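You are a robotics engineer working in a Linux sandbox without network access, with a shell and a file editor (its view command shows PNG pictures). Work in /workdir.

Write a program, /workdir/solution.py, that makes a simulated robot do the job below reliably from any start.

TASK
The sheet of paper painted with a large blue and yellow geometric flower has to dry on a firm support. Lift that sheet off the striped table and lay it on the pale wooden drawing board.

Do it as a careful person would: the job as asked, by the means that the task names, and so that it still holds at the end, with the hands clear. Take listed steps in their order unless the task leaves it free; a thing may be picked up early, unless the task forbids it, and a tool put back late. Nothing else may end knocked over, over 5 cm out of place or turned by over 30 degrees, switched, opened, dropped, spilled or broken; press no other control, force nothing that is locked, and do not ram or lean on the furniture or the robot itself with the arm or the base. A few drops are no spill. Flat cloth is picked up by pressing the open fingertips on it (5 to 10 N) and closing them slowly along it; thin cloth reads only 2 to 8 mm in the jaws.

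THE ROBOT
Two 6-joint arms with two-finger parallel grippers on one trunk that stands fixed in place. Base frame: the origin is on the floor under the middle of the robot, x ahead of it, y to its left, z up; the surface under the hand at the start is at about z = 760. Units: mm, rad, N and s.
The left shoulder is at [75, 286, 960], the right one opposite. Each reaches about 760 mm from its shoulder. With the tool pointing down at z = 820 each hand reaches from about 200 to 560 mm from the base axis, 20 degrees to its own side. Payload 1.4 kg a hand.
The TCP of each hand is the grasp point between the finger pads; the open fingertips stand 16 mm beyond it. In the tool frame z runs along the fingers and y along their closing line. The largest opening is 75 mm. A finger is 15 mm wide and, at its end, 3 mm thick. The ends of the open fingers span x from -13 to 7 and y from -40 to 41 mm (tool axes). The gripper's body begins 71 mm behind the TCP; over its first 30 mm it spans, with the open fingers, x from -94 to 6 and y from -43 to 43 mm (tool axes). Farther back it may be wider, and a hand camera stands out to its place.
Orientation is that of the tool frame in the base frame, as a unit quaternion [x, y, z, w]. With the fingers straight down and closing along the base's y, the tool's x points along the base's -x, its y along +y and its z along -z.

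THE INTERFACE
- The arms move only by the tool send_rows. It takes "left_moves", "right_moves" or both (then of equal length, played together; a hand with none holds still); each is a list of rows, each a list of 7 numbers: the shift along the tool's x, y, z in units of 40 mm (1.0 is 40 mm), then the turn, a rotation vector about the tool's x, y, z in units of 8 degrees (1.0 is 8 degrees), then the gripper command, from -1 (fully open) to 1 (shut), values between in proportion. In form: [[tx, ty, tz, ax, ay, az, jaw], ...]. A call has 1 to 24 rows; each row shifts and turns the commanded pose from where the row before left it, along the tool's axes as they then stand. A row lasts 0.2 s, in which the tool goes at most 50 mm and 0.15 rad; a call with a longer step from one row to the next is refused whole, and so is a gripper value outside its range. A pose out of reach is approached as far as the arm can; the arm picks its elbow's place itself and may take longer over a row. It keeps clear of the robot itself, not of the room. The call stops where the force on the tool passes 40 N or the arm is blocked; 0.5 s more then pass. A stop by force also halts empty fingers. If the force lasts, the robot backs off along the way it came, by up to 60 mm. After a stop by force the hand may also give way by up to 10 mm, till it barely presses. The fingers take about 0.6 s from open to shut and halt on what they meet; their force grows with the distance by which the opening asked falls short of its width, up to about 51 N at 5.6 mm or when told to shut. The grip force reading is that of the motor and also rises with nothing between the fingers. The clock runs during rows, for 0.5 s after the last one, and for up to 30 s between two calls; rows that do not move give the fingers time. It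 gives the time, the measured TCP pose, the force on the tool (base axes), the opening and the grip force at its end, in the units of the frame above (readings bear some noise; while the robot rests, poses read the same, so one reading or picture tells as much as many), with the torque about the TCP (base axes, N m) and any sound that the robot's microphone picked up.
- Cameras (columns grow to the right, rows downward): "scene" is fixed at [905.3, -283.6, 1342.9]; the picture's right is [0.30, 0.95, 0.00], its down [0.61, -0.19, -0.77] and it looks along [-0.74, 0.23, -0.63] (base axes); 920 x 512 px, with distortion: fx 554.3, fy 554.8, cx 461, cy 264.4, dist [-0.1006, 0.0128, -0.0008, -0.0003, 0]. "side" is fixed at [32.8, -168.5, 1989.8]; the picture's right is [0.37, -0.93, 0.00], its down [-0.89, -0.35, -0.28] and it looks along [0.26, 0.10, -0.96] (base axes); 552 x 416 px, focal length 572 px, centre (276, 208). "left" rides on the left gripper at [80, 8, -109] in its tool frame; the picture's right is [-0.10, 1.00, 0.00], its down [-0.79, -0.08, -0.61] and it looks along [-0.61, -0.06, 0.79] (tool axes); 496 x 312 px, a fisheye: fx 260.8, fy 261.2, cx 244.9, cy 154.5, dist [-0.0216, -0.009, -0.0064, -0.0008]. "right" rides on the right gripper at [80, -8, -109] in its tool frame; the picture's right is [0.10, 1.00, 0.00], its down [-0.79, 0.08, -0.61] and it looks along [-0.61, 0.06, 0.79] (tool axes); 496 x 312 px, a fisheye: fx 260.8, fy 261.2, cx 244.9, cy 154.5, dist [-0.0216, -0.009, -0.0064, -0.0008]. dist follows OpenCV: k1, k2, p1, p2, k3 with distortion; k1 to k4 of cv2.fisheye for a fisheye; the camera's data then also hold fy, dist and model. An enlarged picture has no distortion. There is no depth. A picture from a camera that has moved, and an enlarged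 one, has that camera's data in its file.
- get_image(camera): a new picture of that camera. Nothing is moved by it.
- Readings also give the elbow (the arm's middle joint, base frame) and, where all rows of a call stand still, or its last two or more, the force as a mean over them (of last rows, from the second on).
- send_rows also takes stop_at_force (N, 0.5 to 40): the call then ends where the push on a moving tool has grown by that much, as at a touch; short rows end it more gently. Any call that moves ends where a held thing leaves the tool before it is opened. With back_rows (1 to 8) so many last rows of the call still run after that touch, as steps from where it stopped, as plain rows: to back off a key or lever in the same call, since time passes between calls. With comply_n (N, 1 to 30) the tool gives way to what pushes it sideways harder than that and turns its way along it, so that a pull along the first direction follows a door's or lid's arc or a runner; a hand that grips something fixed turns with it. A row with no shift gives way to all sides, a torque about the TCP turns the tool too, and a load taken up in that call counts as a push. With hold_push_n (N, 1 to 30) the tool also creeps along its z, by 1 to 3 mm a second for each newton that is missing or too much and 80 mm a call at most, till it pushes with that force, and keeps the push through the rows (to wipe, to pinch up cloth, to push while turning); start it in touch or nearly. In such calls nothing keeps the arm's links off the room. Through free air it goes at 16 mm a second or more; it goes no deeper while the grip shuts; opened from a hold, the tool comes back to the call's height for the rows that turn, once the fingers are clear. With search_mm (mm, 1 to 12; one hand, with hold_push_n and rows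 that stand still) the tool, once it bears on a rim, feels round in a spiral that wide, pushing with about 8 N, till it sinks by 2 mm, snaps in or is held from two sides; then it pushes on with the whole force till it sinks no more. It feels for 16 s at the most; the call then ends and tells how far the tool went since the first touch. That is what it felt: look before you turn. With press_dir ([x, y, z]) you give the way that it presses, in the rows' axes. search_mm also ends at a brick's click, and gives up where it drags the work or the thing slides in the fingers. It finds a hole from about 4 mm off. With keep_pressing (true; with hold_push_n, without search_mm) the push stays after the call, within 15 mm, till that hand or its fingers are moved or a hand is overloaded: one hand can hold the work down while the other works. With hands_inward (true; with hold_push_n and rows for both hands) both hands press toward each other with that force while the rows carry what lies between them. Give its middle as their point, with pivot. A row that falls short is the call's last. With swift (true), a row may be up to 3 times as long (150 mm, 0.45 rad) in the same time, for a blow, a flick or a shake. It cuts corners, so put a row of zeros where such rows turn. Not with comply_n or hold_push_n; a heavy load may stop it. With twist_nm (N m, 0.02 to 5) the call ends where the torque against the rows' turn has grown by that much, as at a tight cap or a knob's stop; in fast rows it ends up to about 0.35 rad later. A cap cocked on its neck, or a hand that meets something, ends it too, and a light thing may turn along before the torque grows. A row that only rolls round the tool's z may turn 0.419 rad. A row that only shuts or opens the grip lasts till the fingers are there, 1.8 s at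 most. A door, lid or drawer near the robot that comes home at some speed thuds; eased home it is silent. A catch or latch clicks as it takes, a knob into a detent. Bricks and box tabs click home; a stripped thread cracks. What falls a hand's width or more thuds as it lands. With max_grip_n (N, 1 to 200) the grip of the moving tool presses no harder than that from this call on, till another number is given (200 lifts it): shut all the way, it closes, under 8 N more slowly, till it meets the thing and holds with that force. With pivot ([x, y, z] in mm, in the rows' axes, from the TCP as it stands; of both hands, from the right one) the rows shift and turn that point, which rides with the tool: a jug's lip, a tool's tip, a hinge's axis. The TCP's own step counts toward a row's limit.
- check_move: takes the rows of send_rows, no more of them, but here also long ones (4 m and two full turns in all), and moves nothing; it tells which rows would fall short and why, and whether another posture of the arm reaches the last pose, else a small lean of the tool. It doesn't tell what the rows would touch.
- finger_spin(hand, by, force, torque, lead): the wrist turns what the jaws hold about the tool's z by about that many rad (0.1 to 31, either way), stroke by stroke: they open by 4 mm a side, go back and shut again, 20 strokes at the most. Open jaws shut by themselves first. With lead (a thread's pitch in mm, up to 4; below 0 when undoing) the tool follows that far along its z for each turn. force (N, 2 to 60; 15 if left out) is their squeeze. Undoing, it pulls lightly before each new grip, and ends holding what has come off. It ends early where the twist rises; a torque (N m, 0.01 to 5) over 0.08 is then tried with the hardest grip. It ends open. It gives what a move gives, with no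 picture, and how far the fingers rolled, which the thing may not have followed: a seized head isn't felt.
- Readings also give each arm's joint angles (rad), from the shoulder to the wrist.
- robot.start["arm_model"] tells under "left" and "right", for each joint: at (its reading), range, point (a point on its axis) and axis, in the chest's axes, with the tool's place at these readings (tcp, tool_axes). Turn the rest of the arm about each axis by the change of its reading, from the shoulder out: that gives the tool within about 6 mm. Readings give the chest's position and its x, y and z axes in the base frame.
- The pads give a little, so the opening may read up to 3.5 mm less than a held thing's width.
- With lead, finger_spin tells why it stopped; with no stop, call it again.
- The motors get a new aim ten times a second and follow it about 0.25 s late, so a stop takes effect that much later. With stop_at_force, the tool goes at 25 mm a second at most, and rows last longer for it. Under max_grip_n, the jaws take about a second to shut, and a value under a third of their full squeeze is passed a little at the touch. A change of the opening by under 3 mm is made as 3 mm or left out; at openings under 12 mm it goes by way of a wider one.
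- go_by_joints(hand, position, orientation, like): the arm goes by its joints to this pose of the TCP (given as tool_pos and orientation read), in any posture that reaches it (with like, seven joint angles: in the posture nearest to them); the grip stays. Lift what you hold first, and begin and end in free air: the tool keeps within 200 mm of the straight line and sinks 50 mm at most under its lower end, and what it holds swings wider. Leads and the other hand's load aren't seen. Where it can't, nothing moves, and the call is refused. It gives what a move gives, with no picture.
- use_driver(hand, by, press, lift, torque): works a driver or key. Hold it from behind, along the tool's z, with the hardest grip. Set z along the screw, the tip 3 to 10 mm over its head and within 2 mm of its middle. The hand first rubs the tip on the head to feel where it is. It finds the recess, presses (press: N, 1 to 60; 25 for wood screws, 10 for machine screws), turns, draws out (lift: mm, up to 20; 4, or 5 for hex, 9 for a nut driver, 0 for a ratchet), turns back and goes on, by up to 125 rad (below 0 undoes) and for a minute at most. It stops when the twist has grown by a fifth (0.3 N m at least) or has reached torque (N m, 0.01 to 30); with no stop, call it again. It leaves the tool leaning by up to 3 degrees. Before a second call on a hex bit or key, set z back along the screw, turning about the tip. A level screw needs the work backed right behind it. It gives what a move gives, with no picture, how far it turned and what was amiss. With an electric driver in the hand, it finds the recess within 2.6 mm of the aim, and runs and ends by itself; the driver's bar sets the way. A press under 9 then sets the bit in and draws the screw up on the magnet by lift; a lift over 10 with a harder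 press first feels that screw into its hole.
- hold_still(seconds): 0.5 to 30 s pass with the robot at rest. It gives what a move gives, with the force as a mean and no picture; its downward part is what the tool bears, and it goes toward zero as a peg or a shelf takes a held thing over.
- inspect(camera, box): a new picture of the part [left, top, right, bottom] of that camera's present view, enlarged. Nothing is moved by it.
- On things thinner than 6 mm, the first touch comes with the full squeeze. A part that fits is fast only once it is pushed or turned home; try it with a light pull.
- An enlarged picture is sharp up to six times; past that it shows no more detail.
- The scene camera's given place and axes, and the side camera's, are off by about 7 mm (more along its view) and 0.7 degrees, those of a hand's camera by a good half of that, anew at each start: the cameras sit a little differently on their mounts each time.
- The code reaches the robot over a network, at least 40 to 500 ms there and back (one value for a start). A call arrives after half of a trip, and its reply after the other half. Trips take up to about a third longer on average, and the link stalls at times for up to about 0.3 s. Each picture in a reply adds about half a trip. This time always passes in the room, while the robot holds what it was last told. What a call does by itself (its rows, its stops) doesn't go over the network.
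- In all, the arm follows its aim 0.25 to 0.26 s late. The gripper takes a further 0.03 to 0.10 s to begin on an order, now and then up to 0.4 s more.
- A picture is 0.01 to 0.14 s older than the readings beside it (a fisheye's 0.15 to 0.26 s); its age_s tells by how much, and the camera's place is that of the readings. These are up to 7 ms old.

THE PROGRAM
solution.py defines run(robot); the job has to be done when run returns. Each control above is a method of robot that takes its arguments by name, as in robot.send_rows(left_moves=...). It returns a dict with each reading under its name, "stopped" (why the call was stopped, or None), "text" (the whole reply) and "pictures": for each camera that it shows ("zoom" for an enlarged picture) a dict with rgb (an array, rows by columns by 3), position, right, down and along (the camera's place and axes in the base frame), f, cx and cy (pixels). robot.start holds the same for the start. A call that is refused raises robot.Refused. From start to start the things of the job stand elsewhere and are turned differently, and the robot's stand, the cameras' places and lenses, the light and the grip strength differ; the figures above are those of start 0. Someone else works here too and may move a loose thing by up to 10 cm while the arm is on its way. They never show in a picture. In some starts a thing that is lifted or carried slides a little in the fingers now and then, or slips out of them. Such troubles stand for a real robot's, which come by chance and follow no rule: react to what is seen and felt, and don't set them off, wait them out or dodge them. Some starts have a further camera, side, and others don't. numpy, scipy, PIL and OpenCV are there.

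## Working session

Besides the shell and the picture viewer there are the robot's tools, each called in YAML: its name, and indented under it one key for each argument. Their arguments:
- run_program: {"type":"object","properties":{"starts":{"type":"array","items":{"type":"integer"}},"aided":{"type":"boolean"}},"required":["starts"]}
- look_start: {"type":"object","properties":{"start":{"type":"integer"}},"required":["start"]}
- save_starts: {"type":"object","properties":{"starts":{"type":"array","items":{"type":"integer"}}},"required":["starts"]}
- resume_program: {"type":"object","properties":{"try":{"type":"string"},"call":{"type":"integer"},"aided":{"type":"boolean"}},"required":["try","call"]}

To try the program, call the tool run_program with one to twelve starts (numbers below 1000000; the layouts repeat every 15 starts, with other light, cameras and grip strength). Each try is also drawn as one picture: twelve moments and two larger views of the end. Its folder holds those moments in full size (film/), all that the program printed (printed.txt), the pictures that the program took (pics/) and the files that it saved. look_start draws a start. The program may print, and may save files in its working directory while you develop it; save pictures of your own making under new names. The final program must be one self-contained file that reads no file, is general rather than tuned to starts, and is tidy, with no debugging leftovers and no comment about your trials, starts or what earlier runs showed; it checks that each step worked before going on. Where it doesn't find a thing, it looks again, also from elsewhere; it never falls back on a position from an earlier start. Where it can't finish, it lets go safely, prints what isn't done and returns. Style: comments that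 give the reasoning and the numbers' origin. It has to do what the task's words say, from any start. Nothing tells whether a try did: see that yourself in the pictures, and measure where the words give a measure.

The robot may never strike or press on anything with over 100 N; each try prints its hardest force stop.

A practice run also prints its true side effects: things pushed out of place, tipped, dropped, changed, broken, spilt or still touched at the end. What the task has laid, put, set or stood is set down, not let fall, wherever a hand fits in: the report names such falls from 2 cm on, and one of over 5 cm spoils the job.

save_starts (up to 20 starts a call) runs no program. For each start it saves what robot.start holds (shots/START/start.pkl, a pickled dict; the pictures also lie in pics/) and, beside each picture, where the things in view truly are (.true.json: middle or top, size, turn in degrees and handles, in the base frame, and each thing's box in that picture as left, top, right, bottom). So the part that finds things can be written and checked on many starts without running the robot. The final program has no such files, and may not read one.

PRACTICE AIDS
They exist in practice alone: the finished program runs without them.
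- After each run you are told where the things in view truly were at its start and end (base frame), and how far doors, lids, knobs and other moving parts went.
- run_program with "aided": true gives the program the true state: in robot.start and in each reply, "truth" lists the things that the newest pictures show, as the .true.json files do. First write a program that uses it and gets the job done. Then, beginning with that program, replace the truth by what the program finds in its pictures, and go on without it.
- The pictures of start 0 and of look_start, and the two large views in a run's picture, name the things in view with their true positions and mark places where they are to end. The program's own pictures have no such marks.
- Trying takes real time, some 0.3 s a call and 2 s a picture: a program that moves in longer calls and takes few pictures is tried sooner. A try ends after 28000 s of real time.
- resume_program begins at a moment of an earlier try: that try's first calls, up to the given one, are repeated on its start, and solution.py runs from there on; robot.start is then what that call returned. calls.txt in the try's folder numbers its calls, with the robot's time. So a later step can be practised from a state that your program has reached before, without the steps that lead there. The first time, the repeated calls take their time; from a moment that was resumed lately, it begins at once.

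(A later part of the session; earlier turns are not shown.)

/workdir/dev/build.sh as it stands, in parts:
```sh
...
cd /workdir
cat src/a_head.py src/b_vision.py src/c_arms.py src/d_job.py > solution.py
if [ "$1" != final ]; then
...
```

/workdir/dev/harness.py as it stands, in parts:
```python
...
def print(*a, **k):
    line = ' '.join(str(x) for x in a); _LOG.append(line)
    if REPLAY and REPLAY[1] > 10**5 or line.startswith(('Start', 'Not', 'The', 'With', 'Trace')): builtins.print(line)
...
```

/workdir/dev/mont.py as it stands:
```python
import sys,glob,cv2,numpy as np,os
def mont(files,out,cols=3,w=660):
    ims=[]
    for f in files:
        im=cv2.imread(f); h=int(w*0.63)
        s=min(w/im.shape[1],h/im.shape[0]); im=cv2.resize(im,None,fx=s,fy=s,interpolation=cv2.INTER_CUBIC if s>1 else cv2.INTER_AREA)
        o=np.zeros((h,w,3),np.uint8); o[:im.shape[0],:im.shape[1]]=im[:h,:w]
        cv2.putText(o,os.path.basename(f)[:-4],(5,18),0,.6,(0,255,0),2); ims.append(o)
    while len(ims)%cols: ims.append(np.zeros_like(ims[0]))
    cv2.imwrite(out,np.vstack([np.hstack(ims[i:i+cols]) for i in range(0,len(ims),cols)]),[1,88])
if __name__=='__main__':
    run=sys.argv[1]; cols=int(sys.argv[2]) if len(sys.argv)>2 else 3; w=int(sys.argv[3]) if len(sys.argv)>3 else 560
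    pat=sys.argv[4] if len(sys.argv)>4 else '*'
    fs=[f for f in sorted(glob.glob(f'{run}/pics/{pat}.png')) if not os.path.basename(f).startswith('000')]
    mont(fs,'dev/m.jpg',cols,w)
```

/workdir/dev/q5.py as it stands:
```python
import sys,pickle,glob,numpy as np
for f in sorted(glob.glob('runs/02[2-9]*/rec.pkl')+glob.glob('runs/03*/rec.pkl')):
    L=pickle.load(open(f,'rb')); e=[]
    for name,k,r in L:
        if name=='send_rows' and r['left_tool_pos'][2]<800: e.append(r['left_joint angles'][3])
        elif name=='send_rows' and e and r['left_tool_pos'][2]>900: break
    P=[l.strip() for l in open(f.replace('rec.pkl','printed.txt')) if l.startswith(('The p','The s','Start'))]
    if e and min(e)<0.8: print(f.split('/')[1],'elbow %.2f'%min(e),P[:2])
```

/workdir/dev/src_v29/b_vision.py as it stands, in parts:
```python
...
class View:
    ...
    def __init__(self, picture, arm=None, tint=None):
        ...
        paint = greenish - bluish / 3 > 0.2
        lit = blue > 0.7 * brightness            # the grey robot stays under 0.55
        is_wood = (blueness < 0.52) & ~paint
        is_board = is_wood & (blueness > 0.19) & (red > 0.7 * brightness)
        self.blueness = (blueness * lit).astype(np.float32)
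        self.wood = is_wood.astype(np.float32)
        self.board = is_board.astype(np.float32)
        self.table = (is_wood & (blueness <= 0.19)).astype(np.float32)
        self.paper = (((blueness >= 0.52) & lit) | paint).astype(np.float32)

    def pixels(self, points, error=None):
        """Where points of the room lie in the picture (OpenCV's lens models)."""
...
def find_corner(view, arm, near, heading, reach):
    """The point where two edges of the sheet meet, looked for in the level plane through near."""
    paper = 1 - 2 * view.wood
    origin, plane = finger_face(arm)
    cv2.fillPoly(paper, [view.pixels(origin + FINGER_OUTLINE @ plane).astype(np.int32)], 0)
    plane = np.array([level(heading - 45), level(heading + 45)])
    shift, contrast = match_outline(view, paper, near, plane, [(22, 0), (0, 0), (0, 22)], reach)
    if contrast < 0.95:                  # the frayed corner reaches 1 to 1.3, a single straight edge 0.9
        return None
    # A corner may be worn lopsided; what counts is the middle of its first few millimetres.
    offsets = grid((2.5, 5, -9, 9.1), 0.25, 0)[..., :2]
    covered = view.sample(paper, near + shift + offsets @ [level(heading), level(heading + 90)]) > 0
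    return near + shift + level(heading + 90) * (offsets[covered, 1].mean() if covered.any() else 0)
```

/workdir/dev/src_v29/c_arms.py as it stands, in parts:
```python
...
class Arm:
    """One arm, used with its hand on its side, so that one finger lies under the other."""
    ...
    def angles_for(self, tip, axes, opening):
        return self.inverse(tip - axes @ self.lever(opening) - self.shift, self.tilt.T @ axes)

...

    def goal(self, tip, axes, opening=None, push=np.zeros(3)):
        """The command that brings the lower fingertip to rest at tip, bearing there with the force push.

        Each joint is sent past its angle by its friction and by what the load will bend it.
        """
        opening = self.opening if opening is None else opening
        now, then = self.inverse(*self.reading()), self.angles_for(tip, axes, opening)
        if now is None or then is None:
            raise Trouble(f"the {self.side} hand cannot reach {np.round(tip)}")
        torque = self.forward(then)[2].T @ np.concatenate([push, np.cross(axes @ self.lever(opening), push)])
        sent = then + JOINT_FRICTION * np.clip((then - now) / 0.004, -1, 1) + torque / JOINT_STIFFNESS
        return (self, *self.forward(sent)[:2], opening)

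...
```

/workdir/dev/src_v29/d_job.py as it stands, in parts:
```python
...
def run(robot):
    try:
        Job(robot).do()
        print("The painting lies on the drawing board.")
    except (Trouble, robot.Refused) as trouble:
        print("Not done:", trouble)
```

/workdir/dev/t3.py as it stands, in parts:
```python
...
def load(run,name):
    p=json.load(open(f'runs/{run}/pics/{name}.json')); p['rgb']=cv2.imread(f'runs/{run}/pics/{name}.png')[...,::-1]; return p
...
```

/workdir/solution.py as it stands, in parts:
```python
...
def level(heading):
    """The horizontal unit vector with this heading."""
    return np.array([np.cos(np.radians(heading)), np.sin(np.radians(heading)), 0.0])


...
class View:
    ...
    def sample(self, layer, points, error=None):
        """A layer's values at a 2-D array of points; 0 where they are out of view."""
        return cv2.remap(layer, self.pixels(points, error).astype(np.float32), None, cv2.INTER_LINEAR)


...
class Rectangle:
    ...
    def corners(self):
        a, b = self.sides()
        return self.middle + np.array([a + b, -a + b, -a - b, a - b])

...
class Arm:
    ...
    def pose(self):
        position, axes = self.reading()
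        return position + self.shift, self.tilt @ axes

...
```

View /workdir/dev/m.jpg

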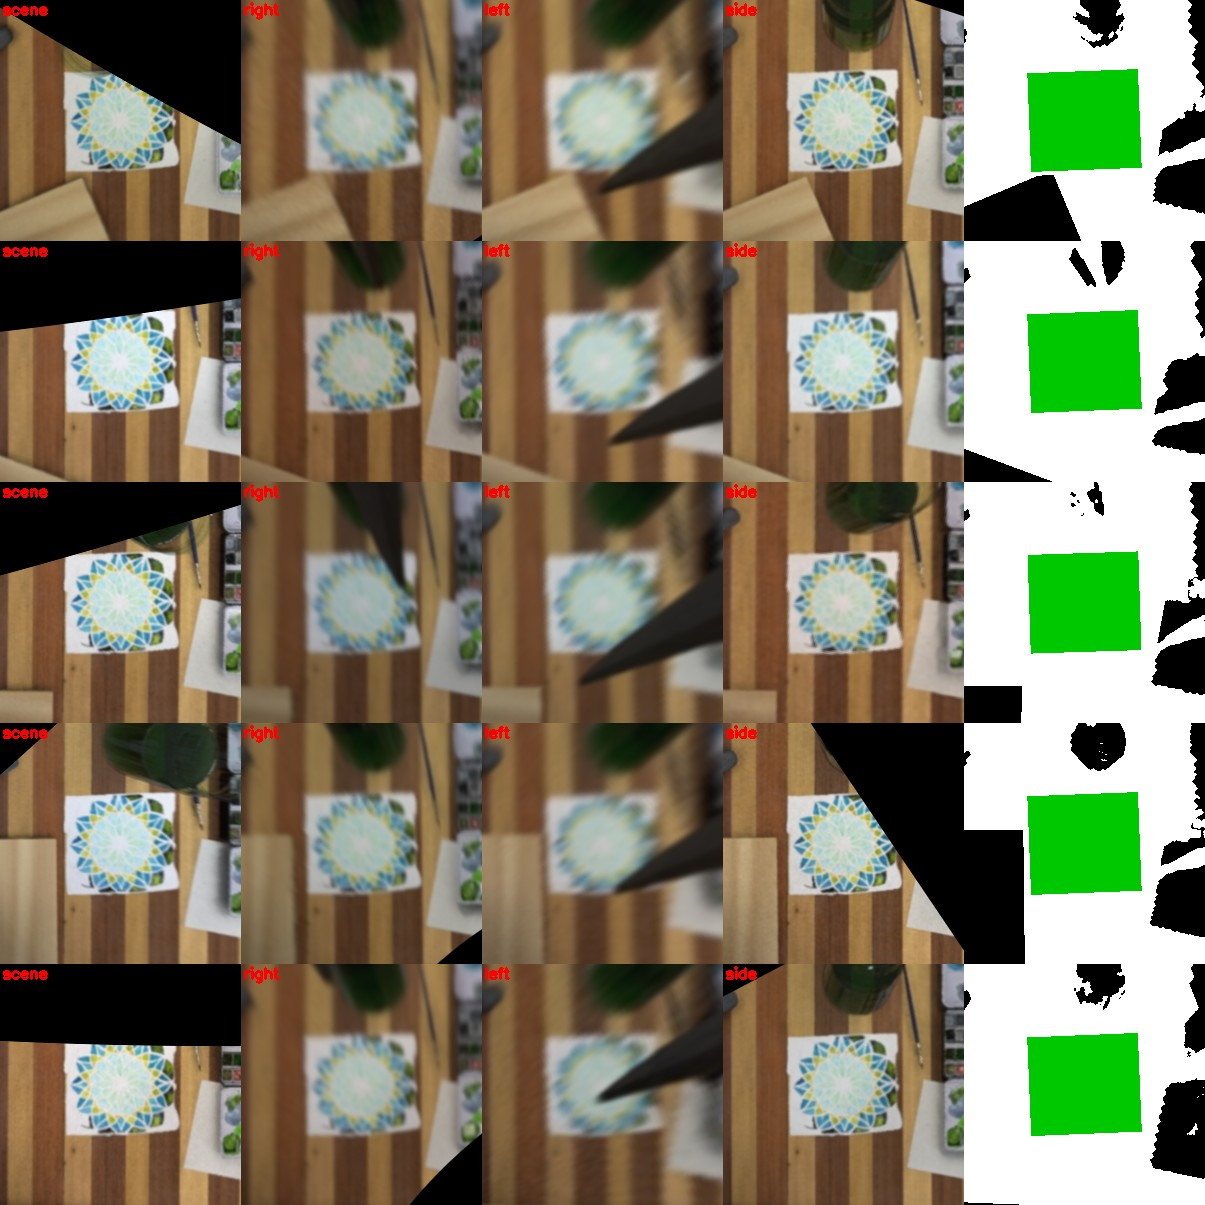

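```bash
cd /workdir; cat > dev/k8.py <<'E'
import sys
src=''.join(open('/workdir/src/'+f).read() for f in ('a_head.py','b_vision.py','c_arms.py','d_job.py'))+open('/workdir/dev/harness.py').read()
exec(src)
def reaches(self, opening, *places, f=Arm.reaches):
    r=f(self,opening,*places)
    for tip,axes in places:
        a=self.angles_for(tip,axes,opening)
        builtins.print('   R',self.side,tip,'lean %.0f'%np.degrees(np.arccos(-axes[2,2])),None if a is None else ' '.join('%.2f'%x for x in a), None if a is None else '%.2f'%np.abs(a[:,None]-self.limits).min(),r)
    return r
Arm.reaches=reaches
REPLAY=('/workdir/runs/%s/rec.pkl'%sys.argv[1],10**6); run(None)
E
timeout 60 python3 dev/k8.py 030_start611 2>&1 | grep -E '^(   R|The|Start|correct)' | head -24; python3 - <<'E'
import pickle
s=pickle.load(open('/workdir/shots/0/start.pkl','rb')); print(s['arm_model']['left']['range'])
E
python3 dev/sq.py 3 440 030_start612:21:30
```

```text
   R right [ 582.9 -143.8  760. ] lean 20 0.18 1.24 0.70 0.92 1.37 0.96 0.62 True
   R right [ 582.9 -143.8  760. ] lean 54 0.14 0.84 1.85 -0.45 1.29 1.16 0.90 True
   R left [663.7 -56.5 785. ] lean 45 None None False
   R left [688.2 -30.  760. ] lean 45 None None False
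   R left [663.7 -56.5 785. ] lean 52 0.41 1.38 0.67 0.22 1.30 1.36 0.63 False
   R left [684.8 -33.7 760. ] lean 52 None None False
   R left [663.7 -56.5 785. ] lean 60 0.40 1.30 0.94 -0.12 1.27 1.39 0.67 True
   R left [674.6 -44.7 760. ] lean 60 0.37 1.40 0.84 -0.11 1.25 1.38 0.66 True
The pick: heading 47 pull 16 lean 60
correct right [-0.6 -5.7 14.3] [ 2.3 -0.2 -0.9]
correct left [ 3.3 -0.8  9.6] [-1.2  2.2  2.7]
   R right [ 586.  -146.2  760. ] lean 20 0.20 1.34 0.55 0.98 1.40 0.95 0.51 False
   R right [ 586.  -146.2  760. ] lean 54 0.16 0.88 1.80 -0.43 1.31 1.12 0.94 False
Starting over: the hands do not reach far enough
   R right [ 598.9 -143.7  760. ] lean 20 None None False
   R right [ 598.9 -143.7  760. ] lean 54 0.14 0.88 1.76 -0.40 1.29 1.15 0.91 False
   R right [ 604.4 -137.8  760. ] lean 20 None None False
   R right [ 604.4 -137.8  760. ] lean 54 0.15 0.89 1.72 -0.38 1.30 1.16 0.90 False
   R right [ 736.  -149.7  760. ] lean 20 None None False
   R right [ 736.  -149.7  760. ] lean 54 None None False
   R right [ 613.1 -155.4  760. ] lean 20 None None False
   R right [ 613.1 -155.4  760. ] lean 54 0.11 0.91 1.69 -0.35 1.26 1.13 0.93 False
   R right [ 613.1 -140.4  760. ] lean 20 None None False
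   R right [ 613.1 -140.4  760. ] lean 54 0.14 0.91 1.68 -0.35 1.29 1.15 0.90 False
[[-2.58309, 3.01942], [-1.53589, 2.05949], [0.0, 0.0], [0.03491, 3.05433], [-1.53589, 1.53589], [0.03491, 3.10669], [-2.05949, 2.05949]]Traceback (most recent call last):
  File "/workdir/dev/sq.py", line 9, in <module>
    cv2.imwrite('dev/m.jpg',np.vstack([np.hstack(ims[i:i+cols]) for i in range(0,len(ims),cols)]),[1,88])
                            ~~~~~~~~~^^^^^^^^^^^^^^^^^^^^^^^^^^^^^^^^^^^^^^^^^^^^^^^^^^^^^^^^^^^^
    return _nx.concatenate(arrs, 0, dtype=dtype, casting=casting)
           ~~~~~~~~~~~~~~~^^^^^^^^^^^^^^^^^^^^^^^^^^^^^^^^^^^^^^^
ValueError: need at least one array to concatenate
```

View /workdir/dev/m.jpg

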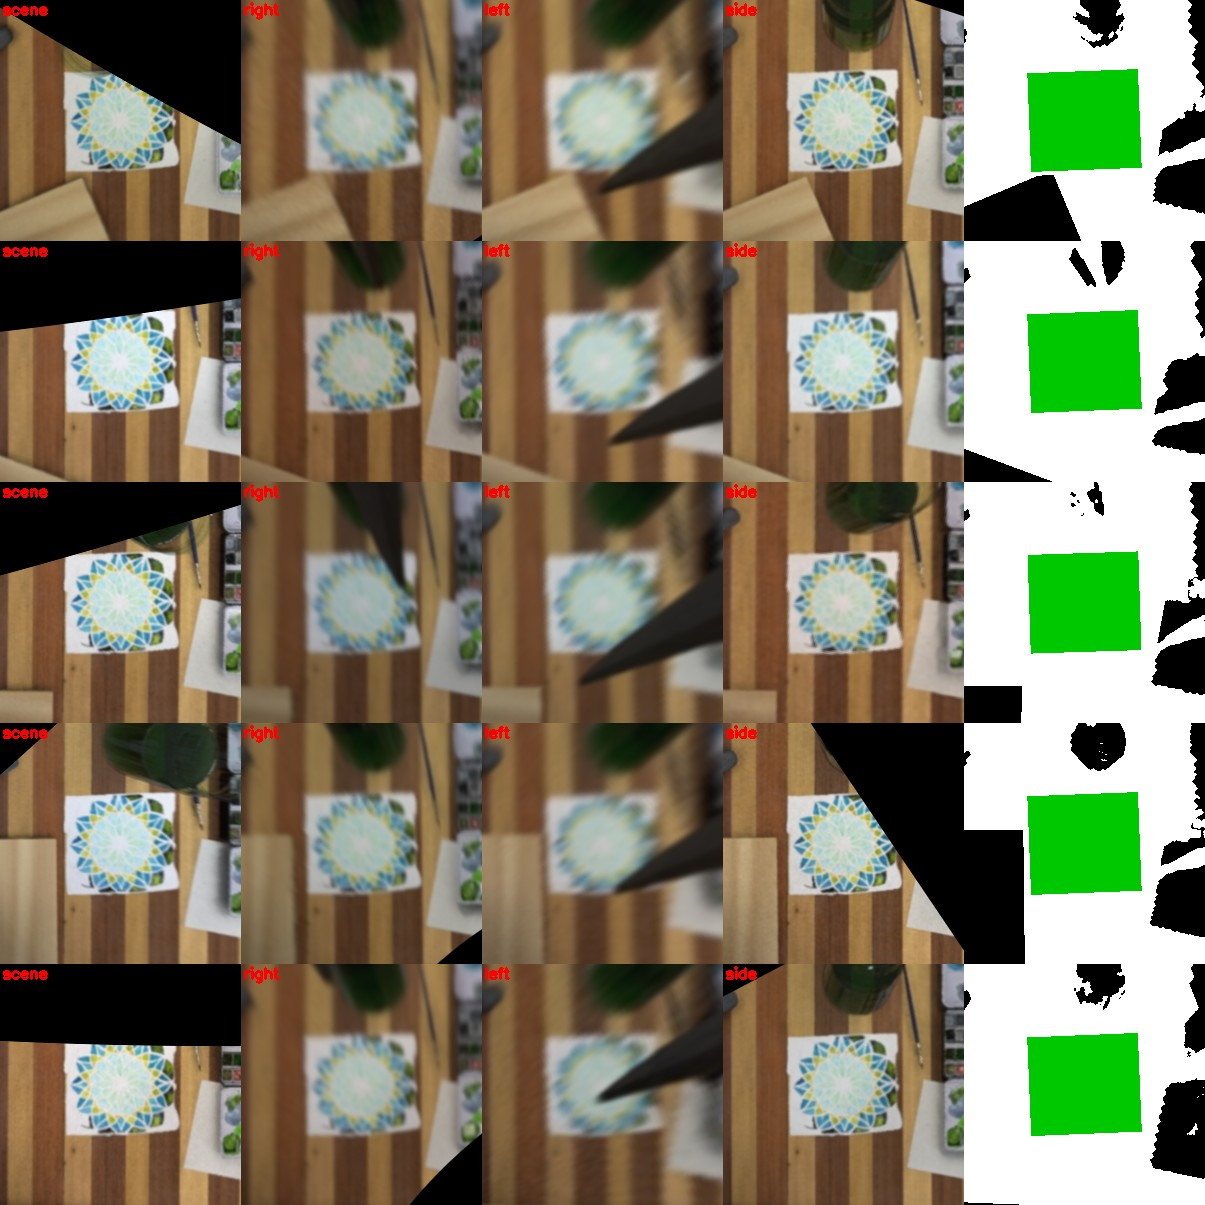

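```bash
cd /workdir; cat dev/sq.py; ls runs/030_start612/pics | grep -v json | tr '\n' ' ' | cut -c1-600; python3 dev/mont.py runs/030_start612 3 440 '0[12][0-9]_zoom*'; sed -i "s/r\['left_tool_pos'\]\[2\]<800: e.append(r\['left_joint angles'\]\[3\])/r['right_tool_pos'][2]<795: e.append(r['right_joint angles'][3])/; s/r\['left_tool_pos'\]\[2\]>900/r['right_tool_pos'][2]>900/; s/<0.8:/<0.95:/" dev/q5.py; python3 dev/q5.py
```

```text
import sys,glob,cv2,numpy as np
# sq.py cols w run:first:last ...
cols,w=int(sys.argv[1]),int(sys.argv[2]); ims=[]
for a in sys.argv[3:]:
    r,i,j=a.split(':')
    for f in sorted(glob.glob('runs/%s/pics/*zoom.png'%r))[int(i):int(j)]:
        im=cv2.resize(cv2.imread(f),(w,w),interpolation=cv2.INTER_AREA); cv2.putText(im,r[4:]+' '+f.split('/')[-1][:3],(3,14),0,.5,(0,255,0),1); ims.append(im)
while len(ims)%cols: ims.append(ims[0]*0)
cv2.imwrite('dev/m.jpg',np.vstack([np.hstack(ims[i:i+cols]) for i in range(0,len(ims),cols)]),[1,88])
000_left.png 000_right.png 000_scene.png 000_side.png 002_scene.png 003_right.png 004_left.png 005_side.png 008_zoom.png 009_scene.png 010_right.png 011_left.png 012_side.png 019_zoom.png 024_zoom.png 026_zoom.png 029_zoom.png 031_zoom.png 033_zoom.png 043_scene.png 044_right.png 045_left.png 046_side.png 059_scene.png 060_right.png 061_left.png 062_side.png 065_zoom.png 066_scene.png 067_right.png 068_left.png 069_side.png 076_zoom.png 081_zoom.png 086_zoom.png 088_zoom.png 090_zoom.png 093_zoom.png 099_zoom.png 108_scene.png 109_left.png 110_side.png 112_scene.png 113_left.png 114_side.png 1
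023_start207 elbow 0.94 ['The painting lies on the drawing board.']
024_start101 elbow 0.82 ['The pick: heading 47 pull 8 lean 60', 'The painting lies on the drawing board.']
024_start11 elbow 0.75 ['The pick: heading 47 pull 16 lean 52', 'The painting lies on the drawing board.']
024_start26 elbow 0.64 ['The pick: heading 47 pull 16 lean 60', 'The painting lies on the drawing board.']
024_start303 elbow 0.88 ['The pick: heading 47 pull 8 lean 60', 'The painting lies on the drawing board.']
024_start41 elbow 0.61 ['The pick: heading 48 pull 16 lean 60', 'The painting lies on the drawing board.']
028_start506 elbow 0.90 ['The pick: heading 48 pull 0 lean 52', 'Starting over: the corner does not ride up the pad']
028_start529 elbow 0.82 ['The slide [633.1 -50.  760. ] [ 0. 15.  0.]', 'The slide [ 623.5 -332.   760. ] [-90.  75.   0.]']
029_start506 elbow 0.88 ['The pick: heading 48 pull 0 lean 52', 'The painting lies on the drawing board.']
030_start603 elbow 0.91 ['The pick: heading 48 pull 0 lean 60', 'The painting lies on the drawing board.']
030_start611 elbow 0.81 ['The pick: heading 47 pull 16 lean 60', 'Starting over: the hands do not reach far enough']
030_start612 elbow 0.93 ['The pick: heading 47 pull 0 lean 52', 'Starting over: the corner is not to be seen']
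```

View /workdir/dev/m.jpg

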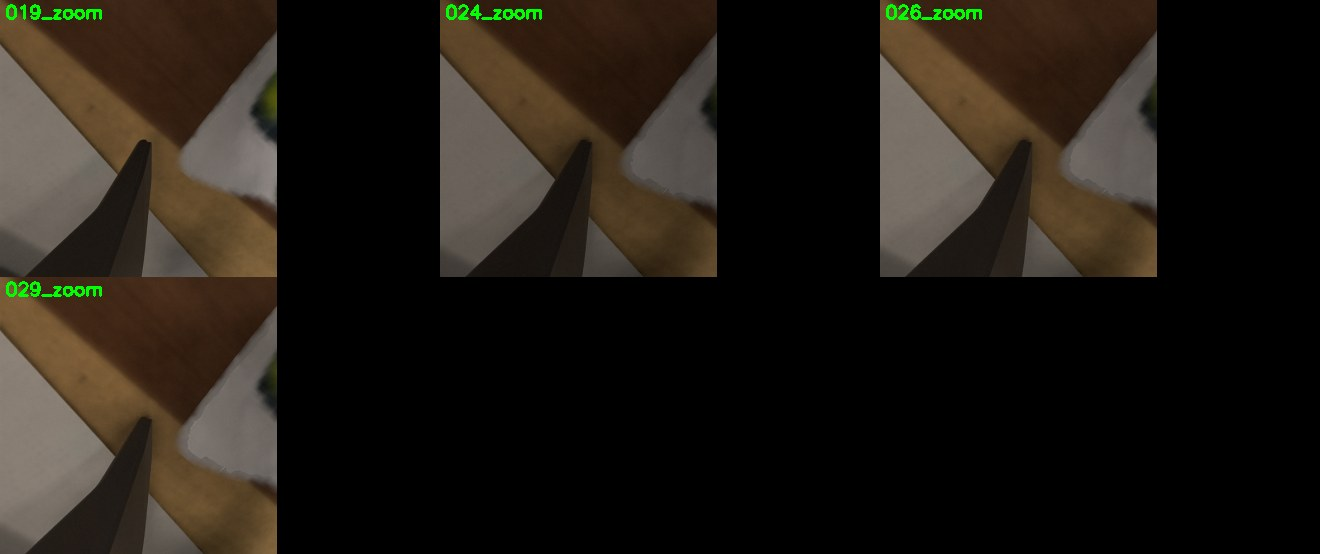

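```bash
cd /workdir; cat > dev/k9.py <<'E'
import sys
src=''.join(open('/workdir/src/'+f).read() for f in ('a_head.py','b_vision.py','c_arms.py','d_job.py'))+open('/workdir/dev/harness.py').read()
exec(src)
ims=[]
_mo=match_outline
def match_outline(view,layer,origin,plane,outline,reach,step=.25):
    r=_mo(view,layer,origin,plane,outline,reach,step)
    if len(outline)==3:
        builtins.print('   C',r[0],'%.2f'%r[1]); o=np.array(outline,float)@plane+origin+r[0]
        a=np.clip(view.rgb[...,::-1]*1.6,0,255).astype(np.uint8).copy(); b=np.dstack([(layer+1)*127]*3).astype(np.uint8)
        for im in (a,b): cv2.polylines(im,[view.pixels(o).astype(np.int32)],False,(0,0,255),2)
        ims.append(np.vstack([cv2.resize(x,(330,330)) for x in (a,b)]))
        if len(ims)==int(sys.argv[2]): cv2.imwrite('dev/m.jpg',np.hstack(ims[-4:])); raise SystemExit
    return r
REPLAY=('/workdir/runs/%s/rec.pkl'%sys.argv[1],10**6); run(None)
E
timeout 100 python3 dev/k9.py 030_start612 6 2>&1 | grep -E '^(   C|corner)'
```

```text
   C [11.2 -4.   0. ] 1.02
corner [  9.9 -11.8]
   C [-1.5  0.7  0. ] 1.00
corner [4.8 0.6]
   C [-1.8  0.4  0. ] 1.00
corner [4.4 0.4]
   C [-2.  -0.1  0. ] 1.00
corner [3.9 0.1]
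   C [-2.7 -2.1  0. ] 0.96
corner [ 1.9 -0.8]
   C [-2.6 -2.6  0. ] 0.88
```

View /workdir/dev/m.jpg

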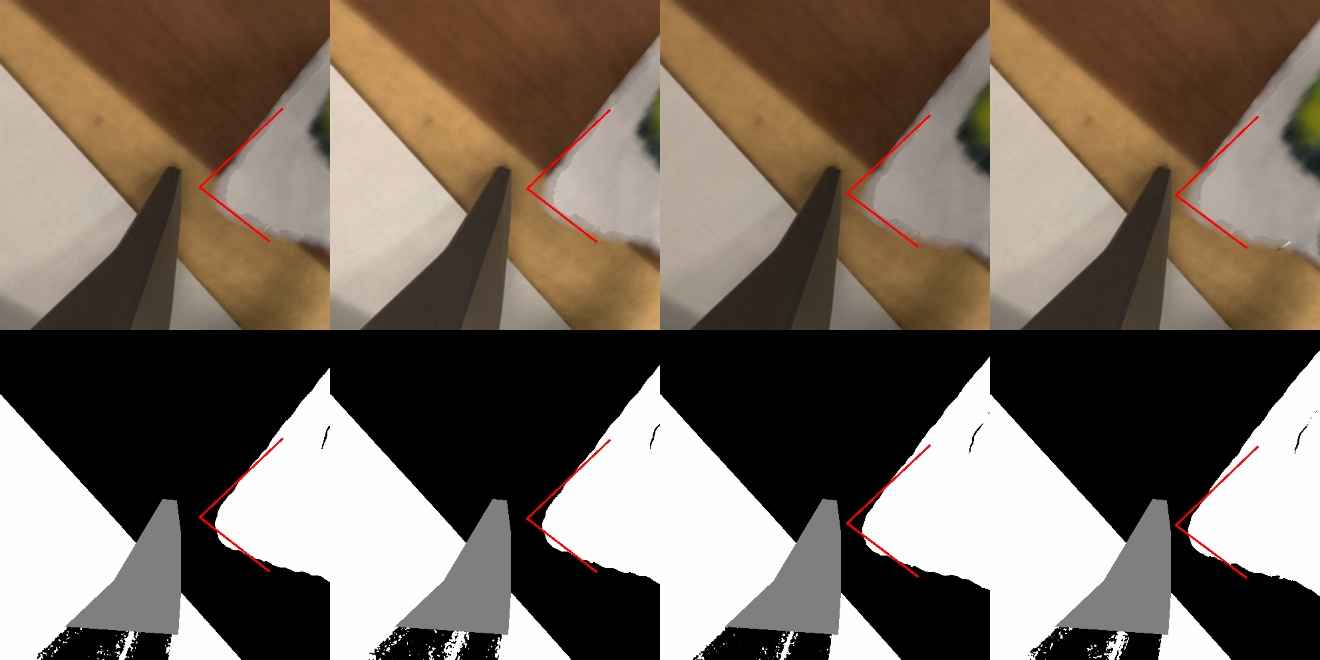

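```bash
cd /workdir; cat > dev/k10.py <<'E'
import sys,glob,builtins,io,contextlib
from multiprocessing import Pool
def one(d):
    G={}; src=open(d+'/solution.py').read()
    if 'injected faults' in src: return ''
    exec(src,G); np=G['np']; cv2=G['cv2']; cv2.setNumThreads(1); out=[]
    old=G['find_corner']; level=G['level']
    def fc(view,arm,near,heading,reach):
        r=old(view,arm,near,heading,reach)
        paper = 1 - 2 * view.wood
        origin, plane = G['finger_face'](arm)
        cv2.fillPoly(paper, [view.pixels(origin + G['FINGER_OUTLINE'] @ plane).astype(np.int32)], 0)
        res=[(*G['match_outline'](view, paper, near, np.array([level(heading+t-45),level(heading+t+45)]), [(22, 0), (0, 0), (0, 22)], reach),t) for t in (-12,-6,0,6,12)]
        shift,c,t=max(res,key=lambda a:a[1])
        offsets = G['grid']((2.5, 5, -9, 9.1), 0.25, 0)[..., :2]
        covered = view.sample(paper, near + shift + offsets @ [level(heading), level(heading + 90)]) > 0
        new=near + shift + level(heading + 90) * (offsets[covered, 1].mean() if covered.any() else 0)
        P=np.array([level(heading),level(heading+90)]); lean=np.degrees(np.arccos(-arm.pose()[1][2,2]))
        out.append((d[5:],lean,res[2][1],c,t,None if r is None else P@(r-arm.tip())-[2.7,-.5],P@(new-arm.tip())-[2.7,-.5]))
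        return r
    G['find_corner']=fc; G['REPLAY']=(d+'/rec.pkl',10**6)
    with contextlib.redirect_stdout(io.StringIO()):
        try: G['run'](None)
        except SystemExit: pass
    return out
with Pool(4) as p: A=[a for a in p.map(one,sorted(glob.glob('runs/02[3489]*')+glob.glob('runs/03*'))) if a]
import pickle; pickle.dump(A,open('dev/corners.pkl','wb'))
E
time python3 dev/k10.py; python3 - <<'E'
import pickle,numpy as np
A=pickle.load(open('/workdir/dev/corners.pkl','rb')); X=[x for a in A for x in a]
U=[x for x in X if x[1]<35]; print(len(U))
print('old',np.percentile([x[2] for x in U],[0,1,5,25,50,100]).round(2),'new',np.percentile([x[3] for x in U],[0,1,5,25,50,100]).round(2),np.unique([x[4] for x in U],return_counts=True))
D=np.array([x[6]-x[5] for x in U if x[5] is not None]); print(np.percentile(D,[0,5,50,95,100],axis=0).round(1).T)
f=lambda v:'None' if v is None else '%.1f,%.1f'%tuple(v)
for a in A:
    s=a[0][0]
    for i,x in enumerate(a):
        if x[1]>35: s+=' |%s %s %.2f -> %s %.2f'%(' side %.1f;'%a[i-1][6][1] if a[i-1][1]<35 else '',f(x[5]),x[2],f(x[6]),x[3])
        elif x[5] is None or x[3]<1: s+=' |U %s %.2f -> %s %.2f'%(f(x[5]),x[2],f(x[6]),x[3])
    print(s.replace('_start','s')[:260])
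E
```

```text
220
old [0.88 0.97 1.03 1.22 1.26 1.49] new [0.91 1.03 1.41 1.47 1.49 1.57] (array([-12,  -6,   0,   6,  12]), array([  3,   5,  15, 180,  17]))
[[-0.3 -0.2  0.1  0.4  0.8]
 [-1.1 -0.1 -0.   0.1  0.1]]
023s101 | side -1.0; -3.5,5.1 1.27 -> -3.2,5.0 1.37 | -6.5,12.1 1.26 -> -6.5,12.1 1.26 | side 2.2; -1.6,9.9 0.98 -> -2.4,9.8 1.22 | None 0.93 -> -5.1,14.7 1.13
023s12 | side 1.2; None 0.67 -> -0.6,-14.0 1.05
023s14 | side 0.6; 0.2,-7.7 1.18 -> 0.4,-7.6 1.50
023s201 | side 0.1; None 0.77 -> 0.0,-12.9 1.44
023s207 | side 0.7; None 0.70 -> -0.6,-12.9 1.14
023s4 | side -0.1; None 0.79 -> -2.0,-12.2 1.37
024s101 | side -0.5; None 0.73 -> -0.3,-14.0 1.34
024s11 | side 0.2; None 0.86 -> -2.6,-11.7 1.40
024s20 | side -0.9; None 0.74 -> -1.3,-15.2 1.29
024s26 | side -0.5; None 0.71 -> -2.1,-13.1 1.35
024s303 | side -0.3; None 0.71 -> -0.6,-13.1 1.29
024s35 | side -0.7; None 0.75 -> -0.3,-13.0 1.36
024s41 | side 0.7; None 0.80 -> -0.2,-10.7 1.44
028s506 | side -1.2; -0.4,-2.5 1.00 -> 0.4,-2.1 1.43 | -2.1,1.4 1.17 -> -2.0,1.4 1.40 | side 2.0; -0.9,-0.9 1.13 -> -0.7,-0.8 1.43 | -2.7,2.4 1.23 -> -2.3,2.4 1.42 |U None 0.91 -> 7.4,10.3 0.91 | side 0.9; None 0.81 -> 5.3,1.5 0.87
028s525 | side -0.0; None 0.69 -> -0.8,-9.9 1.30
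028s534 | side -0.1; None 0.83 -> -1.5,-12.4 1.48
029s506 | side 0.0; None 0.82 -> 0.3,-12.2 1.43
029s525 | side 0.2; None 0.68 -> -0.8,-12.2 1.29
029s529 | side 2.4; None 0.74 -> -1.4,-8.8 1.37
030s600 | side -0.5; None 0.74 -> -0.5,-15.4 1.31
030s601 | side -0.0; None 0.66 -> -1.9,-14.8 1.24
030s603 | side 1.0; None 0.79 -> -0.7,-8.1 1.43
030s604 | side -0.1; None 0.84 -> -2.2,-12.5 1.44
030s605 | side -0.9; None 0.74 -> -0.3,-13.6 1.30
030s611 | side -0.0; -2.3,4.7 1.23 -> -2.1,4.9 1.45 | -4.4,6.3 1.20 -> -4.0,6.5 1.32 | side 0.1; None 0.87 -> 2.6,-18.0 0.87
030s612 |U None 0.88 -> 1.8,-0.8 1.46 | side 1.0; None 0.66 -> -0.3,-14.0 1.10
030s614 | side 1.7; -0.0,-5.4 1.20 -> 0.1,-5.3 1.50
real	2m49.129s
user	5m12.876s
sys	0m2.625s
```

```bash
cd /workdir; python3 - <<'E'
s=open('src/b_vision.py').read()
a=s.index("    plane = np.array([level(heading - 45), level(heading + 45)])"); b=s.index("    # A corner may be worn")
s=s[:a]+'''    planes = (np.array([level(heading + turn - 45), level(heading + turn + 45)]) for turn in range(-12, 19, 6))
    shift, contrast = max((match_outline(view, paper, near, plane, [(22, 0), (0, 0), (0, 22)], reach)
                           for plane in planes), key=lambda match: match[1])
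    if contrast < 1.1:                   # the frayed corner reaches about 1.45, a single straight edge under 1
        return None
'''+s[b:]
s=s.replace('''        self.paper = (((blueness >= 0.52) & lit) | paint).astype(np.float32)
''','''        self.paper = (((blueness >= 0.52) & lit) | paint).astype(np.float32)
        self.bright = (red > 0.45 * brightness).astype(np.float32)      # not the fingers, not the water jar
''')
open('src/b_vision.py','w').write(s)

s=open('src/c_arms.py').read()
old=s[s.index("    def reaches(self"):s.index("    def goal(self")]
new='''    def reaches(self, opening, *places, elbow=0.6):
        """Whether the fingertip gets to all these (tip, axes) with 0.15 rad to spare in each joint.

        The elbow has to stay bent, here in rad: under 0.4 the arm cannot give way along its length, and jams.
        """
        for tip, axes in places:
            angles = self.angles_for(tip, axes, opening)
            if angles is None or np.abs(angles[:, None] - self.limits).min() < 0.15 or angles[2] < elbow:
                return False
        return True

    def easiest(self, opening, tips, postures):
        """The first of these postures that reaches all tips with ease, else the first that reaches them at all."""
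        for elbow in (0.75, 0.6, 0.45):
            for axes in postures:
                if self.reaches(opening, *((tip, axes) for tip in tips), elbow=elbow):
                    return axes
        return None

'''
s=s.replace(old,new)
open('src/c_arms.py','w').write(s)
E
grep -n "UPRIGHT\|holding_axes\|reaches(" src/d_job.py
```

```text
7:UPRIGHT, RAMP = 20.0, 52.0           # lean of the taking hand: a stop for the corner, then a slope it slides up
96:    def holding_axes(self, corner, heading, pull=0.0):
100:        if taker.reaches(OPEN, (met, taker.posture(heading, UPRIGHT)), (met, taker.posture(heading, RAMP, SKEW))):
104:                if helper.reaches(NARROW, (spot + UP * 25, axes), (spot + ahead * (pull + spare), axes)):
153:                     if taker.reaches(NARROW, (spot + UP * 130, axes), (spot, axes), (spot + shift, axes))), None)
171:            rig.move(taker.goal(corner + (UP - level(heading) / 2) * height, taker.posture(heading, UPRIGHT), OPEN),
200:        axes = taker.posture(heading_of(plane[0]), UPRIGHT)
230:            axes = taker.posture(heading, UPRIGHT + (RAMP - UPRIGHT) * part, SKEW * part)
259:        axes = self.holding_axes(corner, self.heading, pull)     # anew, since the corrections change the reach
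285:            if taker.reaches(0, (tip + UP * CARRY_HEIGHT, axes), (tip, axes), (tip - level(heading) * 55, axes)):
353:                axes = self.holding_axes(corner + spare, heading, pull)
358:            elif self.holding_axes(corner + shift + spare + level(0) * 10, heading) is not None:
```

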